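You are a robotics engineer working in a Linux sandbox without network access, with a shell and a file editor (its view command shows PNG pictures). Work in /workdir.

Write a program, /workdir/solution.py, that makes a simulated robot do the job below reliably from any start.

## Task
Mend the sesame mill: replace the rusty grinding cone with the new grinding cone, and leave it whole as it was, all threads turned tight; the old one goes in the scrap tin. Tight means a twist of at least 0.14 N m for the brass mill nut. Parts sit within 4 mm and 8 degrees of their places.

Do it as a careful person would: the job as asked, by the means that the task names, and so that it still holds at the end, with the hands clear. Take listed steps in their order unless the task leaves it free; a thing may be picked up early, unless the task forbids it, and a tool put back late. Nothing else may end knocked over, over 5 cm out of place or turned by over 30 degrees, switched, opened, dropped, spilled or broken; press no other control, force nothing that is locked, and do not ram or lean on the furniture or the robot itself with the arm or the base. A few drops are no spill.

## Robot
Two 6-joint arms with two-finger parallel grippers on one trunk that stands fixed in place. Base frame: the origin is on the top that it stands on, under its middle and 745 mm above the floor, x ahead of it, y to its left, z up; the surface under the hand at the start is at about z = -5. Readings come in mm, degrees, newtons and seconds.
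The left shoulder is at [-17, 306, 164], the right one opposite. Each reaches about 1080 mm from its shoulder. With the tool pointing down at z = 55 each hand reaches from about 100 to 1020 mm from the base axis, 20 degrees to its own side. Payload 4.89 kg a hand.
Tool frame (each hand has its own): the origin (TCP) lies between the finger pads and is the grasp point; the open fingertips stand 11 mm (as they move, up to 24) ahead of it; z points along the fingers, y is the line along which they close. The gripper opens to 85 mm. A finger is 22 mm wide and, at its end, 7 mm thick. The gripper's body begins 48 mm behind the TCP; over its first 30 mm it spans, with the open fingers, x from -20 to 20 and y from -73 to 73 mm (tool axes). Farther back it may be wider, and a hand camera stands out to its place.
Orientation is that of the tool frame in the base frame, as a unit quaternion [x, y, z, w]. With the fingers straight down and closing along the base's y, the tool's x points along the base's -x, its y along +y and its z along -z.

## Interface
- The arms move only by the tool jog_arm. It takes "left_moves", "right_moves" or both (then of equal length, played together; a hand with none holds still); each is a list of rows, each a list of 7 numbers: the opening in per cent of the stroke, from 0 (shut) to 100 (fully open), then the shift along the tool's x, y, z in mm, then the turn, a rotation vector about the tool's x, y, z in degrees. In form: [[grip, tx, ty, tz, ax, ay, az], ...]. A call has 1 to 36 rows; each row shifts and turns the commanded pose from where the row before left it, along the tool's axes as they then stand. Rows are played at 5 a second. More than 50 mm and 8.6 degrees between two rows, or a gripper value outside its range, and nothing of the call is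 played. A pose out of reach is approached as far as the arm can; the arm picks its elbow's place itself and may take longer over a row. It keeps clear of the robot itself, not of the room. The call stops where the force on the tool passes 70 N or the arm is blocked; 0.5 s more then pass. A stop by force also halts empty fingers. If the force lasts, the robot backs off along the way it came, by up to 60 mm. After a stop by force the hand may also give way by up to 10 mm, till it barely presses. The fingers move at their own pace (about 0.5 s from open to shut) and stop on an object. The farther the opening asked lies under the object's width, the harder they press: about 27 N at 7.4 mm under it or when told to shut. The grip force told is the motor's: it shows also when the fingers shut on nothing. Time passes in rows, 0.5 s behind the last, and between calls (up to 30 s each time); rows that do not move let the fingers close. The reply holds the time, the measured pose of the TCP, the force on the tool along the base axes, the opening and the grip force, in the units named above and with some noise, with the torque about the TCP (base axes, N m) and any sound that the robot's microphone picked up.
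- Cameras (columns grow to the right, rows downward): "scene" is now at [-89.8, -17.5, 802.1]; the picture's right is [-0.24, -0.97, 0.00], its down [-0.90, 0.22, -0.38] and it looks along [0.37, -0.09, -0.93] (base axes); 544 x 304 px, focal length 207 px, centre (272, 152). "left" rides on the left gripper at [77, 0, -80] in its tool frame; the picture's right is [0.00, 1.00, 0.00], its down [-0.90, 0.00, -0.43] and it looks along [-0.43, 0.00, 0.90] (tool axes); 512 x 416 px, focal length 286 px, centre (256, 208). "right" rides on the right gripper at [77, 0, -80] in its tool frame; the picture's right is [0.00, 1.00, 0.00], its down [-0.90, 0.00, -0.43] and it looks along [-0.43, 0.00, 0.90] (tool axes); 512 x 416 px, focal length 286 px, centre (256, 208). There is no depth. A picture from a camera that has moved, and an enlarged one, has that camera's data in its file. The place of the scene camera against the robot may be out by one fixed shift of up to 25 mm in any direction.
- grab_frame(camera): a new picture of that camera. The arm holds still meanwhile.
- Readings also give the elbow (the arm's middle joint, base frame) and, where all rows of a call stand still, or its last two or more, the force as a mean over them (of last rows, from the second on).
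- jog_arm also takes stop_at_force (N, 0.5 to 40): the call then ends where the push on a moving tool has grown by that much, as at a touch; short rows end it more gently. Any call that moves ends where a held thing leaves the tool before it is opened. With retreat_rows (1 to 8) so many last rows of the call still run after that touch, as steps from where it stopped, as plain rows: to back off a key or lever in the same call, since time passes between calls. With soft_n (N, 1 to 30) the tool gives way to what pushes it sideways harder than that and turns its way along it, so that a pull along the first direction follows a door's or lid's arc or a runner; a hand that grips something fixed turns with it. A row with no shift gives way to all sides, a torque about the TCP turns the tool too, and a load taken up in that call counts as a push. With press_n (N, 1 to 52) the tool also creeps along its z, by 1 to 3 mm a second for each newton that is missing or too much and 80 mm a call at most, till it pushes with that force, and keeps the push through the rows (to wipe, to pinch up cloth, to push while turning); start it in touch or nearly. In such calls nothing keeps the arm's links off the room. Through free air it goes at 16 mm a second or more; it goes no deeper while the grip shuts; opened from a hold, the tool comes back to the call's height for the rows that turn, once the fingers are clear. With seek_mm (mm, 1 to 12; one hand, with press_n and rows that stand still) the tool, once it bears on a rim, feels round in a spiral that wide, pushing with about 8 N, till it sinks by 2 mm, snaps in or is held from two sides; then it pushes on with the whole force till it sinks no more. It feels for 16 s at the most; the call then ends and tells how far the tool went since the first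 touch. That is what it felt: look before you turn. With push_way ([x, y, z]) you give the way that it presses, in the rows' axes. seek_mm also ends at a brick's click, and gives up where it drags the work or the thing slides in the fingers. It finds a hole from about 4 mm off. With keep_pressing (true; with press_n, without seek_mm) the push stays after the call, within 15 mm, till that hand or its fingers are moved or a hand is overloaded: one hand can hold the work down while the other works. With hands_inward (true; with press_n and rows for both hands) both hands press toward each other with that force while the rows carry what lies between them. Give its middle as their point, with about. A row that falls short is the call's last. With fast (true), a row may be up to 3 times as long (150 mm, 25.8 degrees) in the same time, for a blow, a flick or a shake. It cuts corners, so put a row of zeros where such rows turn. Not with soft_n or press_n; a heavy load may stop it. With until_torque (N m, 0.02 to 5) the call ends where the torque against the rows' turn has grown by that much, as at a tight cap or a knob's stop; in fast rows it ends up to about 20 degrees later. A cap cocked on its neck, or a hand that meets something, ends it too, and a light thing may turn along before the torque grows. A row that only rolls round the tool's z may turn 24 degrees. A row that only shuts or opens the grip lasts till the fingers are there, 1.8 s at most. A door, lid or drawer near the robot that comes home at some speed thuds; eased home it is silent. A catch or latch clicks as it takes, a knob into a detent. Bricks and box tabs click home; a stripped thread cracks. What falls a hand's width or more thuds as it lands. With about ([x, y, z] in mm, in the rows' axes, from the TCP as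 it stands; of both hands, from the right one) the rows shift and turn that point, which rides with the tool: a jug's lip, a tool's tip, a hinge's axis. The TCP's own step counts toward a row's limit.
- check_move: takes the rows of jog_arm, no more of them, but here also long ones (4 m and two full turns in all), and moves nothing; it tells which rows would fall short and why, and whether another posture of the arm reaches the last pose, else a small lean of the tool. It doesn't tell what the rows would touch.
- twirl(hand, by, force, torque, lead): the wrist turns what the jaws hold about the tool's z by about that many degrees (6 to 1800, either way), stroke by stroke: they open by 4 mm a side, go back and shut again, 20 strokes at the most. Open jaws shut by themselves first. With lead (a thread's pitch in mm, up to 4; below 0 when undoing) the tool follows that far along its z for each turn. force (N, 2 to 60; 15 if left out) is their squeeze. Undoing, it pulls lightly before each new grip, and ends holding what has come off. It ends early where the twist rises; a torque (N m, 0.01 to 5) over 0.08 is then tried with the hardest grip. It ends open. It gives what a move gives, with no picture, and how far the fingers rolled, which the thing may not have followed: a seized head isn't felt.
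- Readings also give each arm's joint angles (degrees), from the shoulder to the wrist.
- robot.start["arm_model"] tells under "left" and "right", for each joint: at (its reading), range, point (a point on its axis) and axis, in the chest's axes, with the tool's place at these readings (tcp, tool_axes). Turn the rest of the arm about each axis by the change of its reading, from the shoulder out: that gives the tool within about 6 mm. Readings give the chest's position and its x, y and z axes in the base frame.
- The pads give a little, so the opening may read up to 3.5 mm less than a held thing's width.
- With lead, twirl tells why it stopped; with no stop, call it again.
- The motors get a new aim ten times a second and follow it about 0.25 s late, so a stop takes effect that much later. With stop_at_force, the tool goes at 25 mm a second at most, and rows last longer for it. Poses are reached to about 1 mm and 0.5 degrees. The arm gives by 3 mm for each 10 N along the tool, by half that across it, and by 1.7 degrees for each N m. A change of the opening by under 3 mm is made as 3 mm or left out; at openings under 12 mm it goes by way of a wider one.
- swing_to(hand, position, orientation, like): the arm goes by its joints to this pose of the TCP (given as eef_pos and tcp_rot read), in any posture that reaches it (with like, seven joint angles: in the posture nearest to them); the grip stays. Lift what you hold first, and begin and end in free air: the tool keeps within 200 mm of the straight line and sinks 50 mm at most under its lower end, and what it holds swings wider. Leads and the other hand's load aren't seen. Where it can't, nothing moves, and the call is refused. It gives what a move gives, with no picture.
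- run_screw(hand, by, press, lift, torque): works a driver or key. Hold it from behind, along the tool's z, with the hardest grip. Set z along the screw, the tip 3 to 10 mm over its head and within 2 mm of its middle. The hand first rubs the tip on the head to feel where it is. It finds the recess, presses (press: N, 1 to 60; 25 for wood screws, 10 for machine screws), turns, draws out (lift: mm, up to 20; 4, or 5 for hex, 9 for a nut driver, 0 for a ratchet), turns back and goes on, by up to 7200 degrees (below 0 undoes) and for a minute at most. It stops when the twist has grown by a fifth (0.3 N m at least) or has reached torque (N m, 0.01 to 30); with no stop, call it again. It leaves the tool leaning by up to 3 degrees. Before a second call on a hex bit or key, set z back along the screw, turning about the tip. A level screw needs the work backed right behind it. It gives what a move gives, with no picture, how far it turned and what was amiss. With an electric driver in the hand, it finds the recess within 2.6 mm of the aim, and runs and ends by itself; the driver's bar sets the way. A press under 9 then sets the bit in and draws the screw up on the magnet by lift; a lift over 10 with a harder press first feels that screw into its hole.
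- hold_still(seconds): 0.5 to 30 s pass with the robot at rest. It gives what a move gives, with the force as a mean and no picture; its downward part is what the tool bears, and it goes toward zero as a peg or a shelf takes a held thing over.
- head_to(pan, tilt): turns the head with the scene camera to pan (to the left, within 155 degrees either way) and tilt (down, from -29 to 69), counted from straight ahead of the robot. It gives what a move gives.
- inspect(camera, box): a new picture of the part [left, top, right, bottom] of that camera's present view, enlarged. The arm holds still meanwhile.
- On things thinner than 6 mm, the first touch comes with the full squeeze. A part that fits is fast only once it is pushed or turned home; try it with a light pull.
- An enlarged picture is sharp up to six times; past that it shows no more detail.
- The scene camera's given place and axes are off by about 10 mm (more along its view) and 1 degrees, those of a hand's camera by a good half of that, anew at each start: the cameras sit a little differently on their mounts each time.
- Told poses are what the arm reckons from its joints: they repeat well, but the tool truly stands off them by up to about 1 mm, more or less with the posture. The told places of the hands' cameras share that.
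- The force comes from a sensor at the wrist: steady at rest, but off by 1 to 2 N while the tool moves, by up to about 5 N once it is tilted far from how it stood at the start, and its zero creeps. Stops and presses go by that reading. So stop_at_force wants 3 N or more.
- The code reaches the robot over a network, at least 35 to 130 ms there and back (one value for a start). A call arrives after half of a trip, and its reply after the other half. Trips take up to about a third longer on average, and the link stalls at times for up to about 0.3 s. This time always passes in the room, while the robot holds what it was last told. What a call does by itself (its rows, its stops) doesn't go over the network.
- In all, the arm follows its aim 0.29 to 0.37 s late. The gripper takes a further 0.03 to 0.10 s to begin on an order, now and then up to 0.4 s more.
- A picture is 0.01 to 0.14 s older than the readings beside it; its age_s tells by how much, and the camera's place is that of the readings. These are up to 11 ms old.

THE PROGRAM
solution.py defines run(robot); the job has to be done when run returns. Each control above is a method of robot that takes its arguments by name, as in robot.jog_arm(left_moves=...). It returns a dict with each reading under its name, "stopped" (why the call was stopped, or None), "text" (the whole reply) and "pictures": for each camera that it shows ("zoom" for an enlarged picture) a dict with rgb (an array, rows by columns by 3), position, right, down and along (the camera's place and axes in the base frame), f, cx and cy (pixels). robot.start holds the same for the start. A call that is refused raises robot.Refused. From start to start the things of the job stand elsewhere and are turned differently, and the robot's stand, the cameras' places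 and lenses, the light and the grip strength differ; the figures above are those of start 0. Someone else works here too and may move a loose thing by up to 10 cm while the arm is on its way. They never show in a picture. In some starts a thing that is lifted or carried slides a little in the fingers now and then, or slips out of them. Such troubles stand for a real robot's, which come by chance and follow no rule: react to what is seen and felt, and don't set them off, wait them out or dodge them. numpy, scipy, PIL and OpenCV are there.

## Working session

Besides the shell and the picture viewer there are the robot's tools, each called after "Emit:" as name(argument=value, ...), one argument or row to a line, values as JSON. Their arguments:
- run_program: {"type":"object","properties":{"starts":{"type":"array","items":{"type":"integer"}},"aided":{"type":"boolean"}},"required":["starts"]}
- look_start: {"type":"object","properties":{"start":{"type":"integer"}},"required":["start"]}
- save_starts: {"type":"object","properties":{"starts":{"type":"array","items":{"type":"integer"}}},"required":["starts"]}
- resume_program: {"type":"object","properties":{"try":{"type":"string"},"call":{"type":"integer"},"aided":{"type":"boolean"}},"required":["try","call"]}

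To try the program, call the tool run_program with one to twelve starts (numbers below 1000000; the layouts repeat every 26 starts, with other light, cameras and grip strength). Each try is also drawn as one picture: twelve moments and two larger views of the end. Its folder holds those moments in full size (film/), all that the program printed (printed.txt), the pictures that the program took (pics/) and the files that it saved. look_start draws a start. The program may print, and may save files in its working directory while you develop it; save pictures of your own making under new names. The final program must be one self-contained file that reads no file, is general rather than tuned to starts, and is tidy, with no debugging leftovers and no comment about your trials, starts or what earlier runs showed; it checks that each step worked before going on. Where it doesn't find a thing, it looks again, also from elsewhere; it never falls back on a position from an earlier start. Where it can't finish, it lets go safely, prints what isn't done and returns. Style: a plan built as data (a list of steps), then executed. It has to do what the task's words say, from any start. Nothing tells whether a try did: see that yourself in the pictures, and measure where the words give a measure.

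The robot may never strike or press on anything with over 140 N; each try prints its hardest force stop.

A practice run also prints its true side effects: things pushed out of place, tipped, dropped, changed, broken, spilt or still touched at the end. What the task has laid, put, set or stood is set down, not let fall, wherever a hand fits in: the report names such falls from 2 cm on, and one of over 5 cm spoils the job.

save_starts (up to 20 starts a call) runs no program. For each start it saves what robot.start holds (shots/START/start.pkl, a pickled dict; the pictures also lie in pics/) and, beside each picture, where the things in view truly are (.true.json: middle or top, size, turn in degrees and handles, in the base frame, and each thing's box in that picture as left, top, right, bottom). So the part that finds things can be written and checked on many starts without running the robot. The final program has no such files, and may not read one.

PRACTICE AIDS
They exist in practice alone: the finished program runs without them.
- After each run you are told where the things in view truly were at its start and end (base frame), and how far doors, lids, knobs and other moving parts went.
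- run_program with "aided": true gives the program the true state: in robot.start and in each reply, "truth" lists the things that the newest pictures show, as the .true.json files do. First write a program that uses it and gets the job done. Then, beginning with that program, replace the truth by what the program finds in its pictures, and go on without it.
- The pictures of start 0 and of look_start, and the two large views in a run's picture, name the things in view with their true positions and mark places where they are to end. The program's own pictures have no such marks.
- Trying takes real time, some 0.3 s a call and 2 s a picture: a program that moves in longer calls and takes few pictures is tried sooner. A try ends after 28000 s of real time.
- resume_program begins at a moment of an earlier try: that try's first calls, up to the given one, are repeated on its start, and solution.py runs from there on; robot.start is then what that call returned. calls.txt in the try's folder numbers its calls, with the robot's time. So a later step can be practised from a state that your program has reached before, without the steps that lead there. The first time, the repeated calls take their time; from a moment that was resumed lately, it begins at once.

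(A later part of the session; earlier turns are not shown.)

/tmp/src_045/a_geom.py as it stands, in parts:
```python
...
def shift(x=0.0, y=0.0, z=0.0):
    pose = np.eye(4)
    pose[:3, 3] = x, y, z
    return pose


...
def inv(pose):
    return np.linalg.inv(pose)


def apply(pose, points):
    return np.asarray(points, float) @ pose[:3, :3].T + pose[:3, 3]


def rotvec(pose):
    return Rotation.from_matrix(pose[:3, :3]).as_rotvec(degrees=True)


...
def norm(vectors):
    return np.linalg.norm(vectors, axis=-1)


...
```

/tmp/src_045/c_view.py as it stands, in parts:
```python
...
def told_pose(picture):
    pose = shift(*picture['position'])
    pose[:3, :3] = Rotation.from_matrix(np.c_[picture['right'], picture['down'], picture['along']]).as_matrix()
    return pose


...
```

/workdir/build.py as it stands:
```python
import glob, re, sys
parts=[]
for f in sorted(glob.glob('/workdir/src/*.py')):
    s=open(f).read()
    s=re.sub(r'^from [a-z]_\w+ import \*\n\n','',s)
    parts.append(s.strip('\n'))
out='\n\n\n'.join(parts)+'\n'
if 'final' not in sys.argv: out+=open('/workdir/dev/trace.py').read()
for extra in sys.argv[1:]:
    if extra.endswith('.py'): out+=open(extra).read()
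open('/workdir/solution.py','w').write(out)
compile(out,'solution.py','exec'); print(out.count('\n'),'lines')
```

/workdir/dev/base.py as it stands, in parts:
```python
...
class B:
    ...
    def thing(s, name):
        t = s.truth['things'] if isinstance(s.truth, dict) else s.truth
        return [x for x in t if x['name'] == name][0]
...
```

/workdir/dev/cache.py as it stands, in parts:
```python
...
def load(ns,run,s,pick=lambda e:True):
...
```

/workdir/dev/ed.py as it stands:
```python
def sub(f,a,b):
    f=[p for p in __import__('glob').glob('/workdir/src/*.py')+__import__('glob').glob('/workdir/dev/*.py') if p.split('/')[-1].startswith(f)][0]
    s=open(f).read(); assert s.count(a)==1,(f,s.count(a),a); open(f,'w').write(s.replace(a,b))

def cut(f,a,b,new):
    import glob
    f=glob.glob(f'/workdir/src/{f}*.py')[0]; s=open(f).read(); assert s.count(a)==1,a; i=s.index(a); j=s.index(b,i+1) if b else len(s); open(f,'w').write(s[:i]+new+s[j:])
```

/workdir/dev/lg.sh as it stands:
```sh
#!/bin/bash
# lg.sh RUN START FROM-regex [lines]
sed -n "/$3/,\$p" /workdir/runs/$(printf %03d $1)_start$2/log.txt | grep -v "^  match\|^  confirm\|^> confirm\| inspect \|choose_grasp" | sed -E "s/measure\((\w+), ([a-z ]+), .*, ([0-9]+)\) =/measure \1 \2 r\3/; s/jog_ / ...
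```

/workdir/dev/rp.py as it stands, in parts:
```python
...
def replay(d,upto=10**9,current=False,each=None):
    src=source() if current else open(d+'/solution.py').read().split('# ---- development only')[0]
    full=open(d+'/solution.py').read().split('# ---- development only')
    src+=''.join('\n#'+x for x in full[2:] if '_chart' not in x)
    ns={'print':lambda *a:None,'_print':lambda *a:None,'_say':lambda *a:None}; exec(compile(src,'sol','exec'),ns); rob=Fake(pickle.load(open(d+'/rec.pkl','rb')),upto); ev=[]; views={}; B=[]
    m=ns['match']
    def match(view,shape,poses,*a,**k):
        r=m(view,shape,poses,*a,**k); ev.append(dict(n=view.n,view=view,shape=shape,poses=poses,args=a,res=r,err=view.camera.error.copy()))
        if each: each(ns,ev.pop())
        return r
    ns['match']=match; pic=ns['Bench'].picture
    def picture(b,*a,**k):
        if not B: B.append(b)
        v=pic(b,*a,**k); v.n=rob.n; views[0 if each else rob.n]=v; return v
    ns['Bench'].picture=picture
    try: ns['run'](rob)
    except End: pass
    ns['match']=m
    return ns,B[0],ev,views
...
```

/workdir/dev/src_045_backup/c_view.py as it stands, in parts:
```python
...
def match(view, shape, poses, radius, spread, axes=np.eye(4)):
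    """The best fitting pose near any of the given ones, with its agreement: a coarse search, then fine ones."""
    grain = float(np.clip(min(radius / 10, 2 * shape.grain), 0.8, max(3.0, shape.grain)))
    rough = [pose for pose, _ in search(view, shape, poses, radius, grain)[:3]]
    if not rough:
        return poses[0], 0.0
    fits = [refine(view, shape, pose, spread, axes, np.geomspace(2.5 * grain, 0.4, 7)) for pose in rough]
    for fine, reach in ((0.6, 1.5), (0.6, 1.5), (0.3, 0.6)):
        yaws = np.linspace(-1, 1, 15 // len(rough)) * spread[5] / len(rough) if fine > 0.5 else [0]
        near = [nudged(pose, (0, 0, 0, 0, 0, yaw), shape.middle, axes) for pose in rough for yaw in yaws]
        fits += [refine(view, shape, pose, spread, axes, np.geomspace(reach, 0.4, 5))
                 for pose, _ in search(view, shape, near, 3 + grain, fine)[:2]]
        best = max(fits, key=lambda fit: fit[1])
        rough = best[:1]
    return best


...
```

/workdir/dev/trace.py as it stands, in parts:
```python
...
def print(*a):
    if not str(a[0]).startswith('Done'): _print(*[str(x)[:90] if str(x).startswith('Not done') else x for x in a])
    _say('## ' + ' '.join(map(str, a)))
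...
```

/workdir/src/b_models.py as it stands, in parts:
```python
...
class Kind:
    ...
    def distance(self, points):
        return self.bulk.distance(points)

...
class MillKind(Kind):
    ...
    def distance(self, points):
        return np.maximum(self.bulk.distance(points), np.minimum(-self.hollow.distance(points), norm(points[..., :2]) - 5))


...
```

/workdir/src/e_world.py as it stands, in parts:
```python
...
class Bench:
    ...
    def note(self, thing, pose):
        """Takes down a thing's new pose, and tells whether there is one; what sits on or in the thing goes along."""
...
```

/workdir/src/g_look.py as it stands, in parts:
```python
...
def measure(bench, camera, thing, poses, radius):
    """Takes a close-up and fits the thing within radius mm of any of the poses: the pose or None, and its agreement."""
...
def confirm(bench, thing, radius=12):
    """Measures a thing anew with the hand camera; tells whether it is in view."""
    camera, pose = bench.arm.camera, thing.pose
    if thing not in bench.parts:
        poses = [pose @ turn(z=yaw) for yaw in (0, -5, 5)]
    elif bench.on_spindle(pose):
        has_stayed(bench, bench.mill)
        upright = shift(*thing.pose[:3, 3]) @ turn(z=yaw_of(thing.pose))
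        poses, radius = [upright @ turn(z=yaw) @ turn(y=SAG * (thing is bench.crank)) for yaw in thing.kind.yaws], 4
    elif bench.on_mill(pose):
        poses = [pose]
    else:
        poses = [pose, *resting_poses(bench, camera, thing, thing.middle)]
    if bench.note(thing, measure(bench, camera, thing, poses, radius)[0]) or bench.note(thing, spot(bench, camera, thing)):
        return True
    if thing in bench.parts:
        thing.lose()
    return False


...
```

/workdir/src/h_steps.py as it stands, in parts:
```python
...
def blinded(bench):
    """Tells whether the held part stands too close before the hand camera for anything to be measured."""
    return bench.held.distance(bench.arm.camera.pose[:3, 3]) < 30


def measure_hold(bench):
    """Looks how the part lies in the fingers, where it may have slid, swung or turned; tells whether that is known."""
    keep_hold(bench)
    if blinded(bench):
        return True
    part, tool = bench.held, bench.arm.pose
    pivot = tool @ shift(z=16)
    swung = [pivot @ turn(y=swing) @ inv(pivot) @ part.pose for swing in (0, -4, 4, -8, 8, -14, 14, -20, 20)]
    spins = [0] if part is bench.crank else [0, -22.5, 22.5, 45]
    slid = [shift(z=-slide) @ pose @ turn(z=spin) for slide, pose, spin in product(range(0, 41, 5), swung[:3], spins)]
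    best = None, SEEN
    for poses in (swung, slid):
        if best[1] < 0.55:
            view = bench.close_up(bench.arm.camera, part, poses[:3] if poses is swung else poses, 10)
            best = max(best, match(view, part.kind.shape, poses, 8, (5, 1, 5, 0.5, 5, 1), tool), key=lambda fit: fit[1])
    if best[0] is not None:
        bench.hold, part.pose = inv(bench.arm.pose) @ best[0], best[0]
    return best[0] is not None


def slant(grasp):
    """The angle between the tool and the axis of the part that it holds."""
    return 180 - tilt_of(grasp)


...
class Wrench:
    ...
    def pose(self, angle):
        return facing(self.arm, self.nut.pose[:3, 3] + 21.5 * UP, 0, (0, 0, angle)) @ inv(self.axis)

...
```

```bash
cd /workdir && dev/lg.sh 56 26 "#164 " 400 125 | grep -v "r35 \[None\|grab_fr\|spot(" | head -52; python dev/rp.py old 56 26 52 75 68 70 88 90 2>&1 | tail -1
```

```text
 #164 t1091.8 l2 g47  [175.4,1440.0,162.1] F[1.0,0.3,-1.0] M[0.11,0.09,0.17] w39.6 f0.0 r14.3  
 TRUE new grinding cone ([168.0,1455.0,131.0],-179.0,0)
 #165 t1093.3 l4 g47  [203.5,1376.0,201.1] F[0.9,0.4,-1.0] M[0.1,0.09,0.15] w39.6 f0.0 r15.7  
> find(mill)
> travel((293.02 1258.22 222.22 y-88.6 t138.0)
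 #166 t1095.9 l9 g47  [292.5,1257.8,222.7] F[0.8,-0.1,-0.4] M[0.08,0.09,0.08] w39.6 f0.0 r7.4  
 measure left mill r35 [(168.14 1456.73 -0.72 y88.8 t0.0),0.69]
> travel((203.66 1375.91 201.33 y-67.1 t119.1)
 #169 t1100.1 l9 g47  [203.4,1375.9,201.1] F[0.8,0.3,-0.9] M[0.11,0.08,0.14] w39.6 f0.0 r15.8  
 measure left new cone r4 [(167.88 1454.72 82.19 y49.6 t0.0),0.51]
## Done: fit the new cone.
> take(crank,on the mill)
> reach_for(crank,on the mill)
> travel((150.12 974.56 82.51 y-90.3 t134.6)
 #171 t1105.9 l20 g54  [149.5,974.8,82.4] F[1.1,0.1,0.2] M[0.0,0.11,0.13] w46.3 f0.1 r-5.0  
 measure left crank r12 [(149.70 1040.17 -0.86 y-89.9 t0.6),0.70]
> travel((150.24 974.60 82.51 y-90.3 t134.6)
 #173 t1111.2 l2 g54  [150.4,974.6,82.0] F[1.1,-0.2,-0.1] M[0.04,0.11,0.13] w46.3 f0.0 r-4.9  
 #174 t1115.2 l4 g54 {S} [150.5,1031.6,26.4] F[0.7,-0.5,-0.3] M[0.1,0.05,0.08] w46.3 f0.1 r-4.3  
 reach_for(crank,on the mill) = [(8.40 -0.07 27.27 y-0.0 t135.0) ..4]
 #175 t1116.5 l2 g0  [150.0,1031.7,26.4] F[0.9,0.2,0.0] M[0.18,0.06,0.12] w32.1 f39.6 r-4.3  
 #176 t1118.0 l4 g0  [150.0,1032.0,71.6] F[1.2,-0.6,-1.5] M[0.19,0.11,0.1] w32.1 f39.6 r-4.3  
 TRUE mill crank ([150.0,999.0,66.0],-90.0,0)
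> put(crank,on the mill)
 TRUE mill crank ([150.0,999.0,65.0],-90.0,0)
 measure_hold() = True hold [11.18 -0.09 23.2 ] rv [-39.11   0.59]
> travel((168.13 1449.07 267.47 y-91.9 t136.9)
 #178 t1122.7 l15 g0  [167.6,1449.1,266.9] F[1.2,-0.4,-1.6] M[0.16,0.11,0.12] w32.1 f40.0 r-2.8  
 TRUE mill crank ([167.0,1417.0,262.0],-91.0,3)
 measure_hold() = True hold [11.18 -0.09 23.2 ] rv [-39.11   0.59]
 measure_hold() = True hold [11.18 -0.09 23.2 ] rv [-39.11   0.59]
> travel((168.13 1449.07 267.47 y-91.9 t136.9)
 #179 t1124.0 l2 g0  [168.5,1449.5,267.8] F[0.9,-0.8,-1.1] M[0.16,0.08,0.08] w32.1 f39.3 r-2.8  
 TRUE mill crank ([168.0,1417.0,263.0],-91.0,2)
 measure_hold() = True hold [11.18 -0.09 23.2 ] rv [-39.11   0.59]
 measure_hold() = True hold [11.18 -0.09 23.2 ] rv [-39.11   0.59]
> travel((168.13 1449.07 267.47 y-91.9 t136.9)
 #180 t1125.3 l2 g0  [168.4,1449.5,267.5] F[0.8,-0.7,-1.2] M[0.16,0.07,0.08] w32.1 f39.9 r-2.8  
 TRUE mill crank ([168.0,1417.0,263.0],-91.0,3)
 measure_hold() = True hold [11.18 -0.09 23.2 ] rv [-39.11   0.59]
 measure_hold() = True hold [11.18 -0.09 23.2 ] rv [-39.11   0.59]
> travel((168.13 1449.07 267.47 y-91.9 t136.9)
 #181 t1126.7 l2 g0  [168.4,1449.5,267.5] F[0.9,-0.9,-0.9] M[0.15,0.08,0.09] w32.1 f39.3 r-2.8  
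 measure_hold() = True hold [11.18 -0.09 23.2 ] rv [-39.11   0.59]
 measure_hold() = True hold [11.18 -0.09 23.2 ] rv [-39.11   0.59]
> travel((168.13 1449.07 267.47 y-91.9 t136.9)
 #182 t1128.1 l2 g0  [168.4,1449.5,267.5] F[0.8,-0.8,-1.0] M[0.15,0.07,0.08] w32.1 f39.8 r-2.8  
 measure_hold() = True hold [11.18 -0.09 23.2 ] rv [-39.11   0.59]
 measure_hold() = True hold [11.18 -0.09 23.2 ] rv [-39.11   0.59]
> travel((168.13 1449.07 267.47 y-91.9 t136.9)
 #183 t1129.4 l2 g0  [168.0,1448.7,267.0] F[1.0,-0.2,-1.1] M[0.09,0.1,0.11] w32.1 f39.9 r-2.8  
 TRUE mill crank ([168.0,1416.0,262.0],-91.0,3)
NameError: name '_pk' is not defined
```

```bash
cd /workdir && grep -n -A4 "> put(crank" runs/056_start26/log.txt | head -6 | cut -c1-220; grep -n "calibrate" runs/055_start26/log.txt | cut -c1-200; sed -n 1,38p src/c_view.py; python - <<'EOF'
import pickle,sys; sys.path.insert(0,'/workdir/src')
from h_steps import *
for n in (0,1,2,3,26,208,104):
    s=pickle.load(open(f'/workdir/shots/{n}/start.pkl','rb'))
    p=shift(*s['left_eef_pos']); p[:3,:3]=Rotation.from_quat(s['left_tcp_rot']).as_matrix()
    print(n,(inv(p)@told_pose(s['pictures']['left']))[:3,2:].T.round(2).tolist())
EOF
```

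```text
450:> put(crank, on the mill)
451-     #177 inspect {'camera': 'left', 'box': [0, 0, 512, 416]} 
452-          TRUE mill crank ([150.0, 999.0, 65.0], -90.0, 0)
453-  match(., [(149.91 1040.62 44.35 y-89.9 t0.6) ..9], 8, [5 ..6], (150.00 1032.00 71.60 y-90.4 t134.4)) = [(149.94 1040.75 47.38 y-89.9 t2.6), 0.60]
454-  measure_hold() = True hold [11.18 -0.09 23.2 ] rv [-39.11   0.59]
--
92:  calibrate() = None err [  5.15   3.09 -12.91] [-0.66 -0.5  -0.15] mill (167.91 1456.18 -0.72 y-91.5 t0.0)
from b_models import *

# ---------------------------------------------------------------- pictures and edge fitting


def told_pose(picture):
    pose = shift(*picture['position'])
    pose[:3, :3] = Rotation.from_matrix(np.c_[picture['right'], picture['down'], picture['along']]).as_matrix()
    return pose


class Camera:
    """A camera's lens, its told place on its carrier, and the error of that place as far as it is known."""

    def __init__(self, name, picture, carrier=shift):
        self.name, self.carrier, self.size = name, carrier, np.array(picture['rgb'].shape[1::-1])
        self.f, self.centre = picture['f'], np.array([picture['cx'], picture['cy']])
        self.mount, self.error = inv(carrier()) @ told_pose(picture), np.eye(4)
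        self.calibrated = False

    @property
    def pose(self):
        return self.carrier() @ self.mount @ self.error

    def box(self, points, margin):
        """The part of the picture that shows the points with a margin in mm, enlarged six times at most."""
        local = apply(inv(self.pose), points)
        scales = self.f / np.maximum(local[:, 2:], 30.0)
        pixels = local[:, :2] * scales + self.centre
        low, high = np.clip([(pixels - margin * scales).min(0), (pixels + margin * scales).max(0)], 0, self.size)
        extent = self.size * max(*(high - low) / self.size, 1 / 6)
        corner = np.clip((low + high - extent) / 2, 0, self.size - extent)
        return np.r_[corner, corner + extent]


class View:
    """One picture with its camera's pose; screens are the (shape, pose) pairs known to be in the way."""

0 [[-0.43, -0.0, 0.9], [77.2, 0.95, -80.2]]
1 [[-0.43, 0.0, 0.9], [77.1, 0.9, -79.9]]
2 [[-0.43, -0.0, 0.9], [77.3, 0.95, -80.1]]
3 [[-0.43, 0.0, 0.9], [77.3, 1.2, -79.8]]
26 [[-0.43, 0.0, 0.9], [77.4, 0.8, -80.1]]
208 [[-0.43, 0.0, 0.9], [77.2, 0.85, -80.0]]
104 [[-0.43, 0.0, 0.9], [77.27, 1.14, -80.11]]
```

```bash
cd /workdir && sed -i "s/ns={'print':lambda \*a:None,/ns={'_pk':pickle,'_zl':__import__('zlib'),'print':lambda *a:None,/" dev/rp.py && OMP_NUM_THREADS=1 python dev/rp.py old 56 26 52 75 68 70 88 170 2>&1 | tail -1
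```

```text
(no output)
```

View /tmp/m.png

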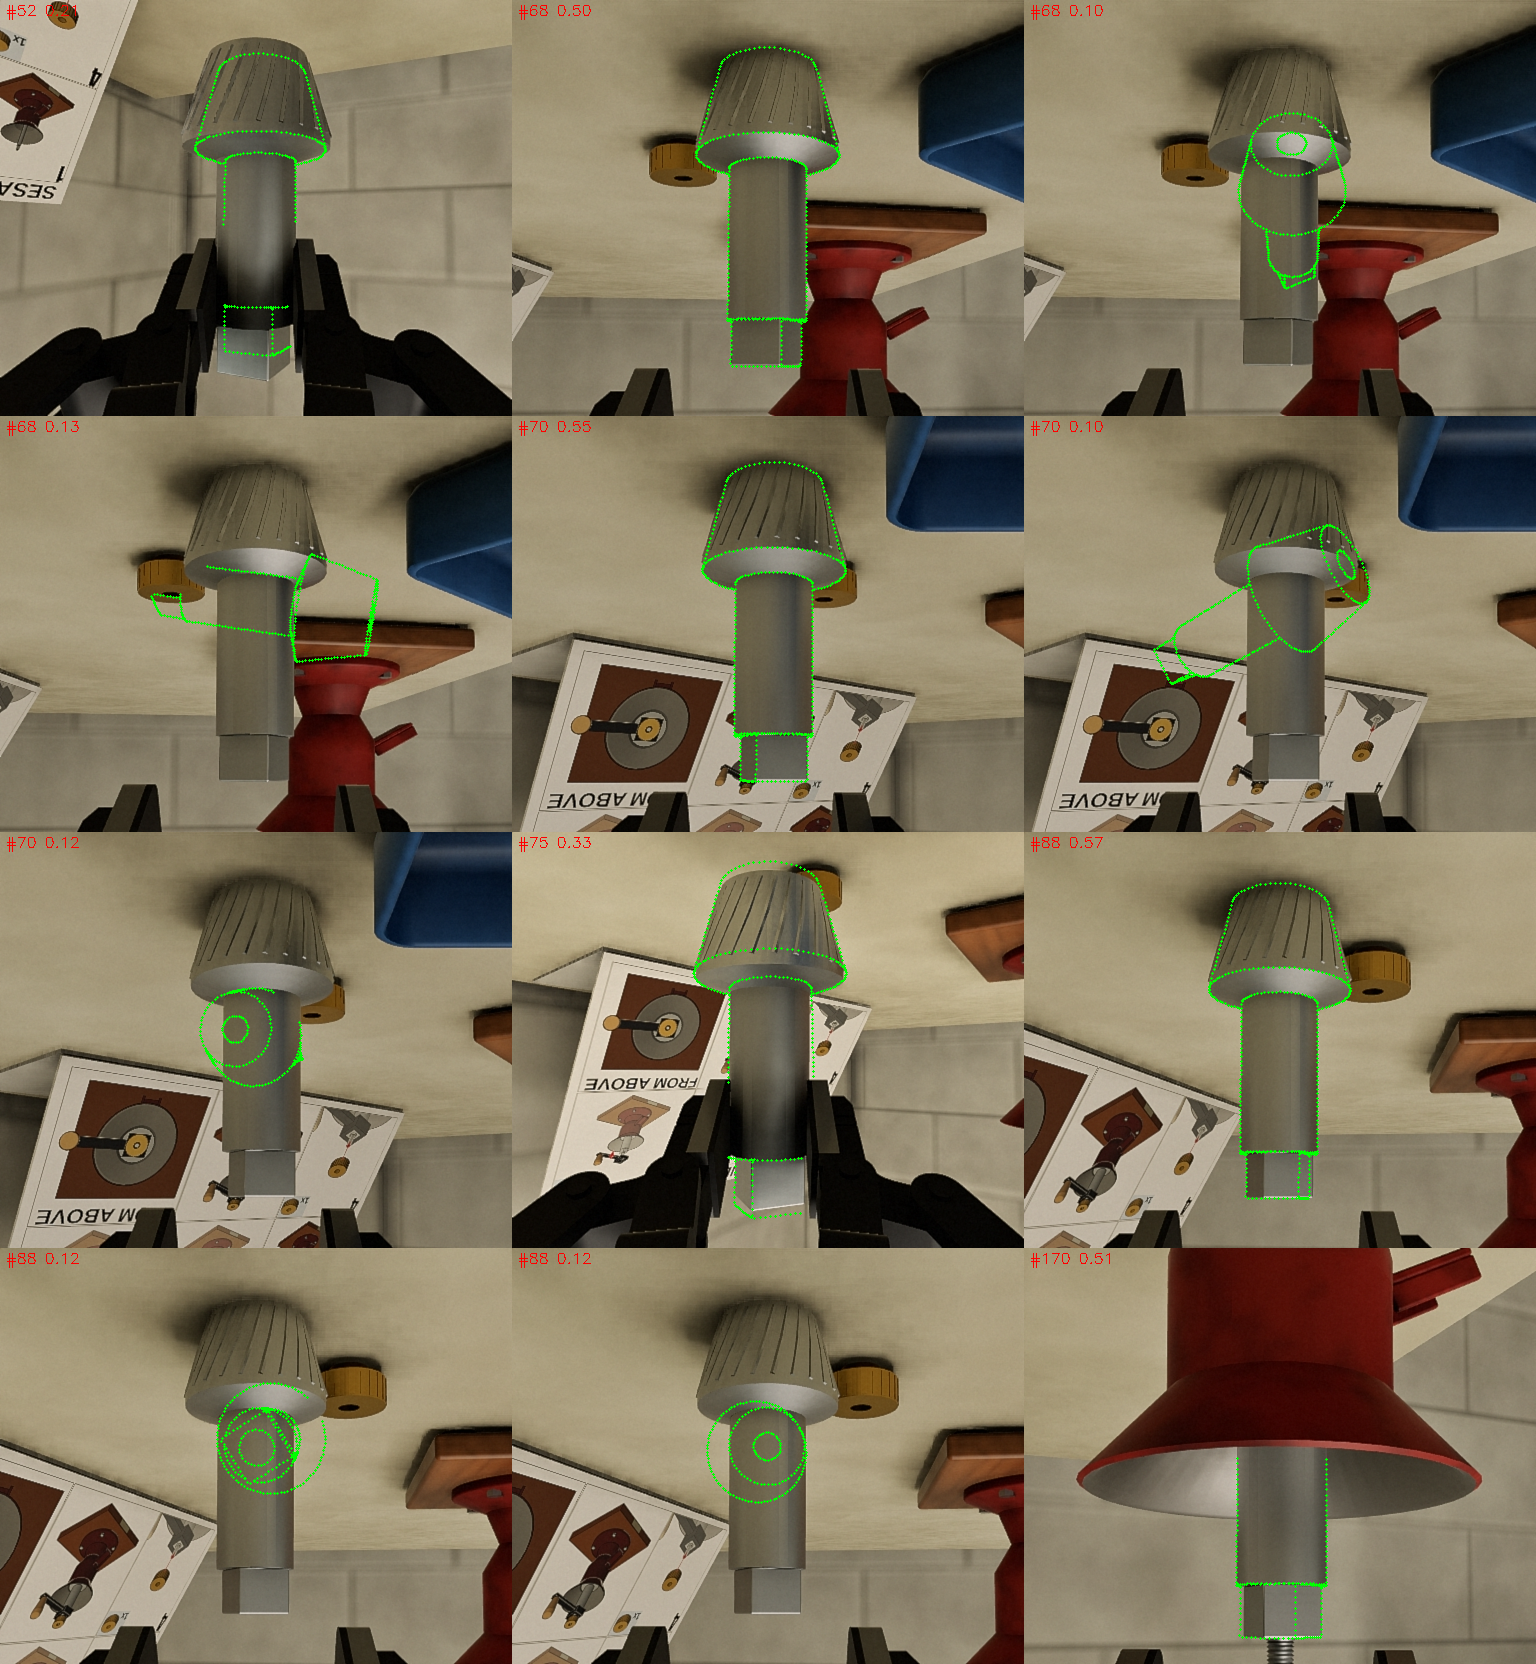

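```bash
cd /workdir && cat > /tmp/e.py <<'EOF'
import sys; sys.path.insert(0,'/workdir/dev')
from ed import *
sub('c_', "np.geomspace(2.5 * grain, 0.4, 7)) for pose in rough]", "np.geomspace(2.5 * grain, 0.4, 7)) for pose in (*rough, poses[0])]")
sub('h_', "bench.held.distance(bench.arm.camera.pose[:3, 3]) < 30", "bench.held.distance((bench.arm.pose @ bench.arm.camera.mount)[:3, 3]) < 30")
sub('h_', "else [0, -22.5, 22.5, 45]", "else [0, -22.5, 22.5] + [45] * int(slant(bench.hold) < 45)")
sub('g_', '''    """Measures a thing anew with the hand camera; tells whether it is in view."""
''', '''    """Measures a thing anew with the hand camera; tells whether it is in view.

    From the side a square looks like its mirror image, so there only turns near the known one are tried.
    """
''')
sub('g_', """    if bench.note(thing, measure(bench, camera, thing, poses, radius)[0]) or""", """    if camera.pose[2, 3] < apply(pose, thing.kind.shape.corners)[:, 2].max() + 30:
        poses = [other for other in poses if norm(rotvec(inv(pose) @ other)) < 20]
    if bench.note(thing, measure(bench, camera, thing, poses, radius)[0]) or""")
EOF
python /tmp/e.py && python build.py /tmp/resume.py
```

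```text
2217 lines
```

Emit:
resume_program(
  try="055_start26",
  call=524,
  aided=true,
)

```text
start 26: the program ran to its end; ended at 1747 s after 624 calls; force stops 0; side effects: none; picture: runs/057_start26/film.png
truly, at the start (base frame, mm): sesame mill middle [168.0, 1456.0, 98.0], turned -91.0 degrees; new grinding cone middle [389.0, 1381.0, 48.0], turned 110.0 degrees; mill crank middle [167.0, 1413.0, 186.0], turned -91.0 degrees; scrap tin top [117.0, 1172.0, 2.0], turned -127.0 degrees; seeder cover middle [308.0, 85.0, 11.0], turned -90.0 degrees; bean seeder leaflet middle [561.0, -172.0, 131.0], turned -90.0 degrees; seeder drum middle [272.0, -170.0, 26.0], turned -90.0 degrees; shed crock middle [598.0, 828.0, 74.0], turned -90.0 degrees
truly, at the end (base frame, mm): sesame mill middle [168.0, 1456.0, 98.0], turned -92.0 degrees; new grinding cone middle [168.0, 1455.0, 131.0], turned 90.0 degrees; mill crank middle [168.0, 1412.0, 186.0], turned -90.0 degrees; brass mill nut middle [168.0, 1456.0, 190.0], turned -73.0 degrees; rusty grinding cone middle [129.0, 1179.0, 52.0], turned -127.0 degrees; scrap tin top [117.0, 1172.0, 2.0], turned -127.0 degrees; seeder cover middle [308.0, 85.0, 11.0], turned -90.0 degrees; bean seeder leaflet middle [561.0, -172.0, 131.0], turned -90.0 degrees; scrap tin middle [117.0, 1172.0, 13.0], turned -127.0 degrees; seeder drum middle [272.0, -170.0, 26.0], turned -90.0 degrees
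The nut is tight: 0.39 N m.
calls 624 cpu 59
```

```bash
cd /workdir && ls && wc -l src/*.py && cat build.py && ls runs 2>/dev/null | tail -5; ls -d */ | head -30
```

```text
build.py
dev
pics
runs
shots
solution.py
src
start0
   160 src/a_geom.py
   147 src/b_models.py
   288 src/c_view.py
   180 src/d_arm.py
   211 src/e_world.py
   175 src/f_move.py
   301 src/g_look.py
   673 src/h_steps.py
  2135 total
import glob, re, sys
parts=[]
for f in sorted(glob.glob('/workdir/src/*.py')):
    s=open(f).read()
    s=re.sub(r'^from [a-z]_\w+ import \*\n\n','',s)
    parts.append(s.strip('\n'))
out='\n\n\n'.join(parts)+'\n'
if 'final' not in sys.argv: out+=open('/workdir/dev/trace.py').read()
for extra in sys.argv[1:]:
    if extra.endswith('.py'): out+=open(extra).read()
open('/workdir/solution.py','w').write(out)
compile(out,'solution.py','exec'); print(out.count('\n'),'lines')
053_start26
054_start26
055_start26
056_start26
057_start26
dev/
pics/
runs/
shots/
src/
start0/
```

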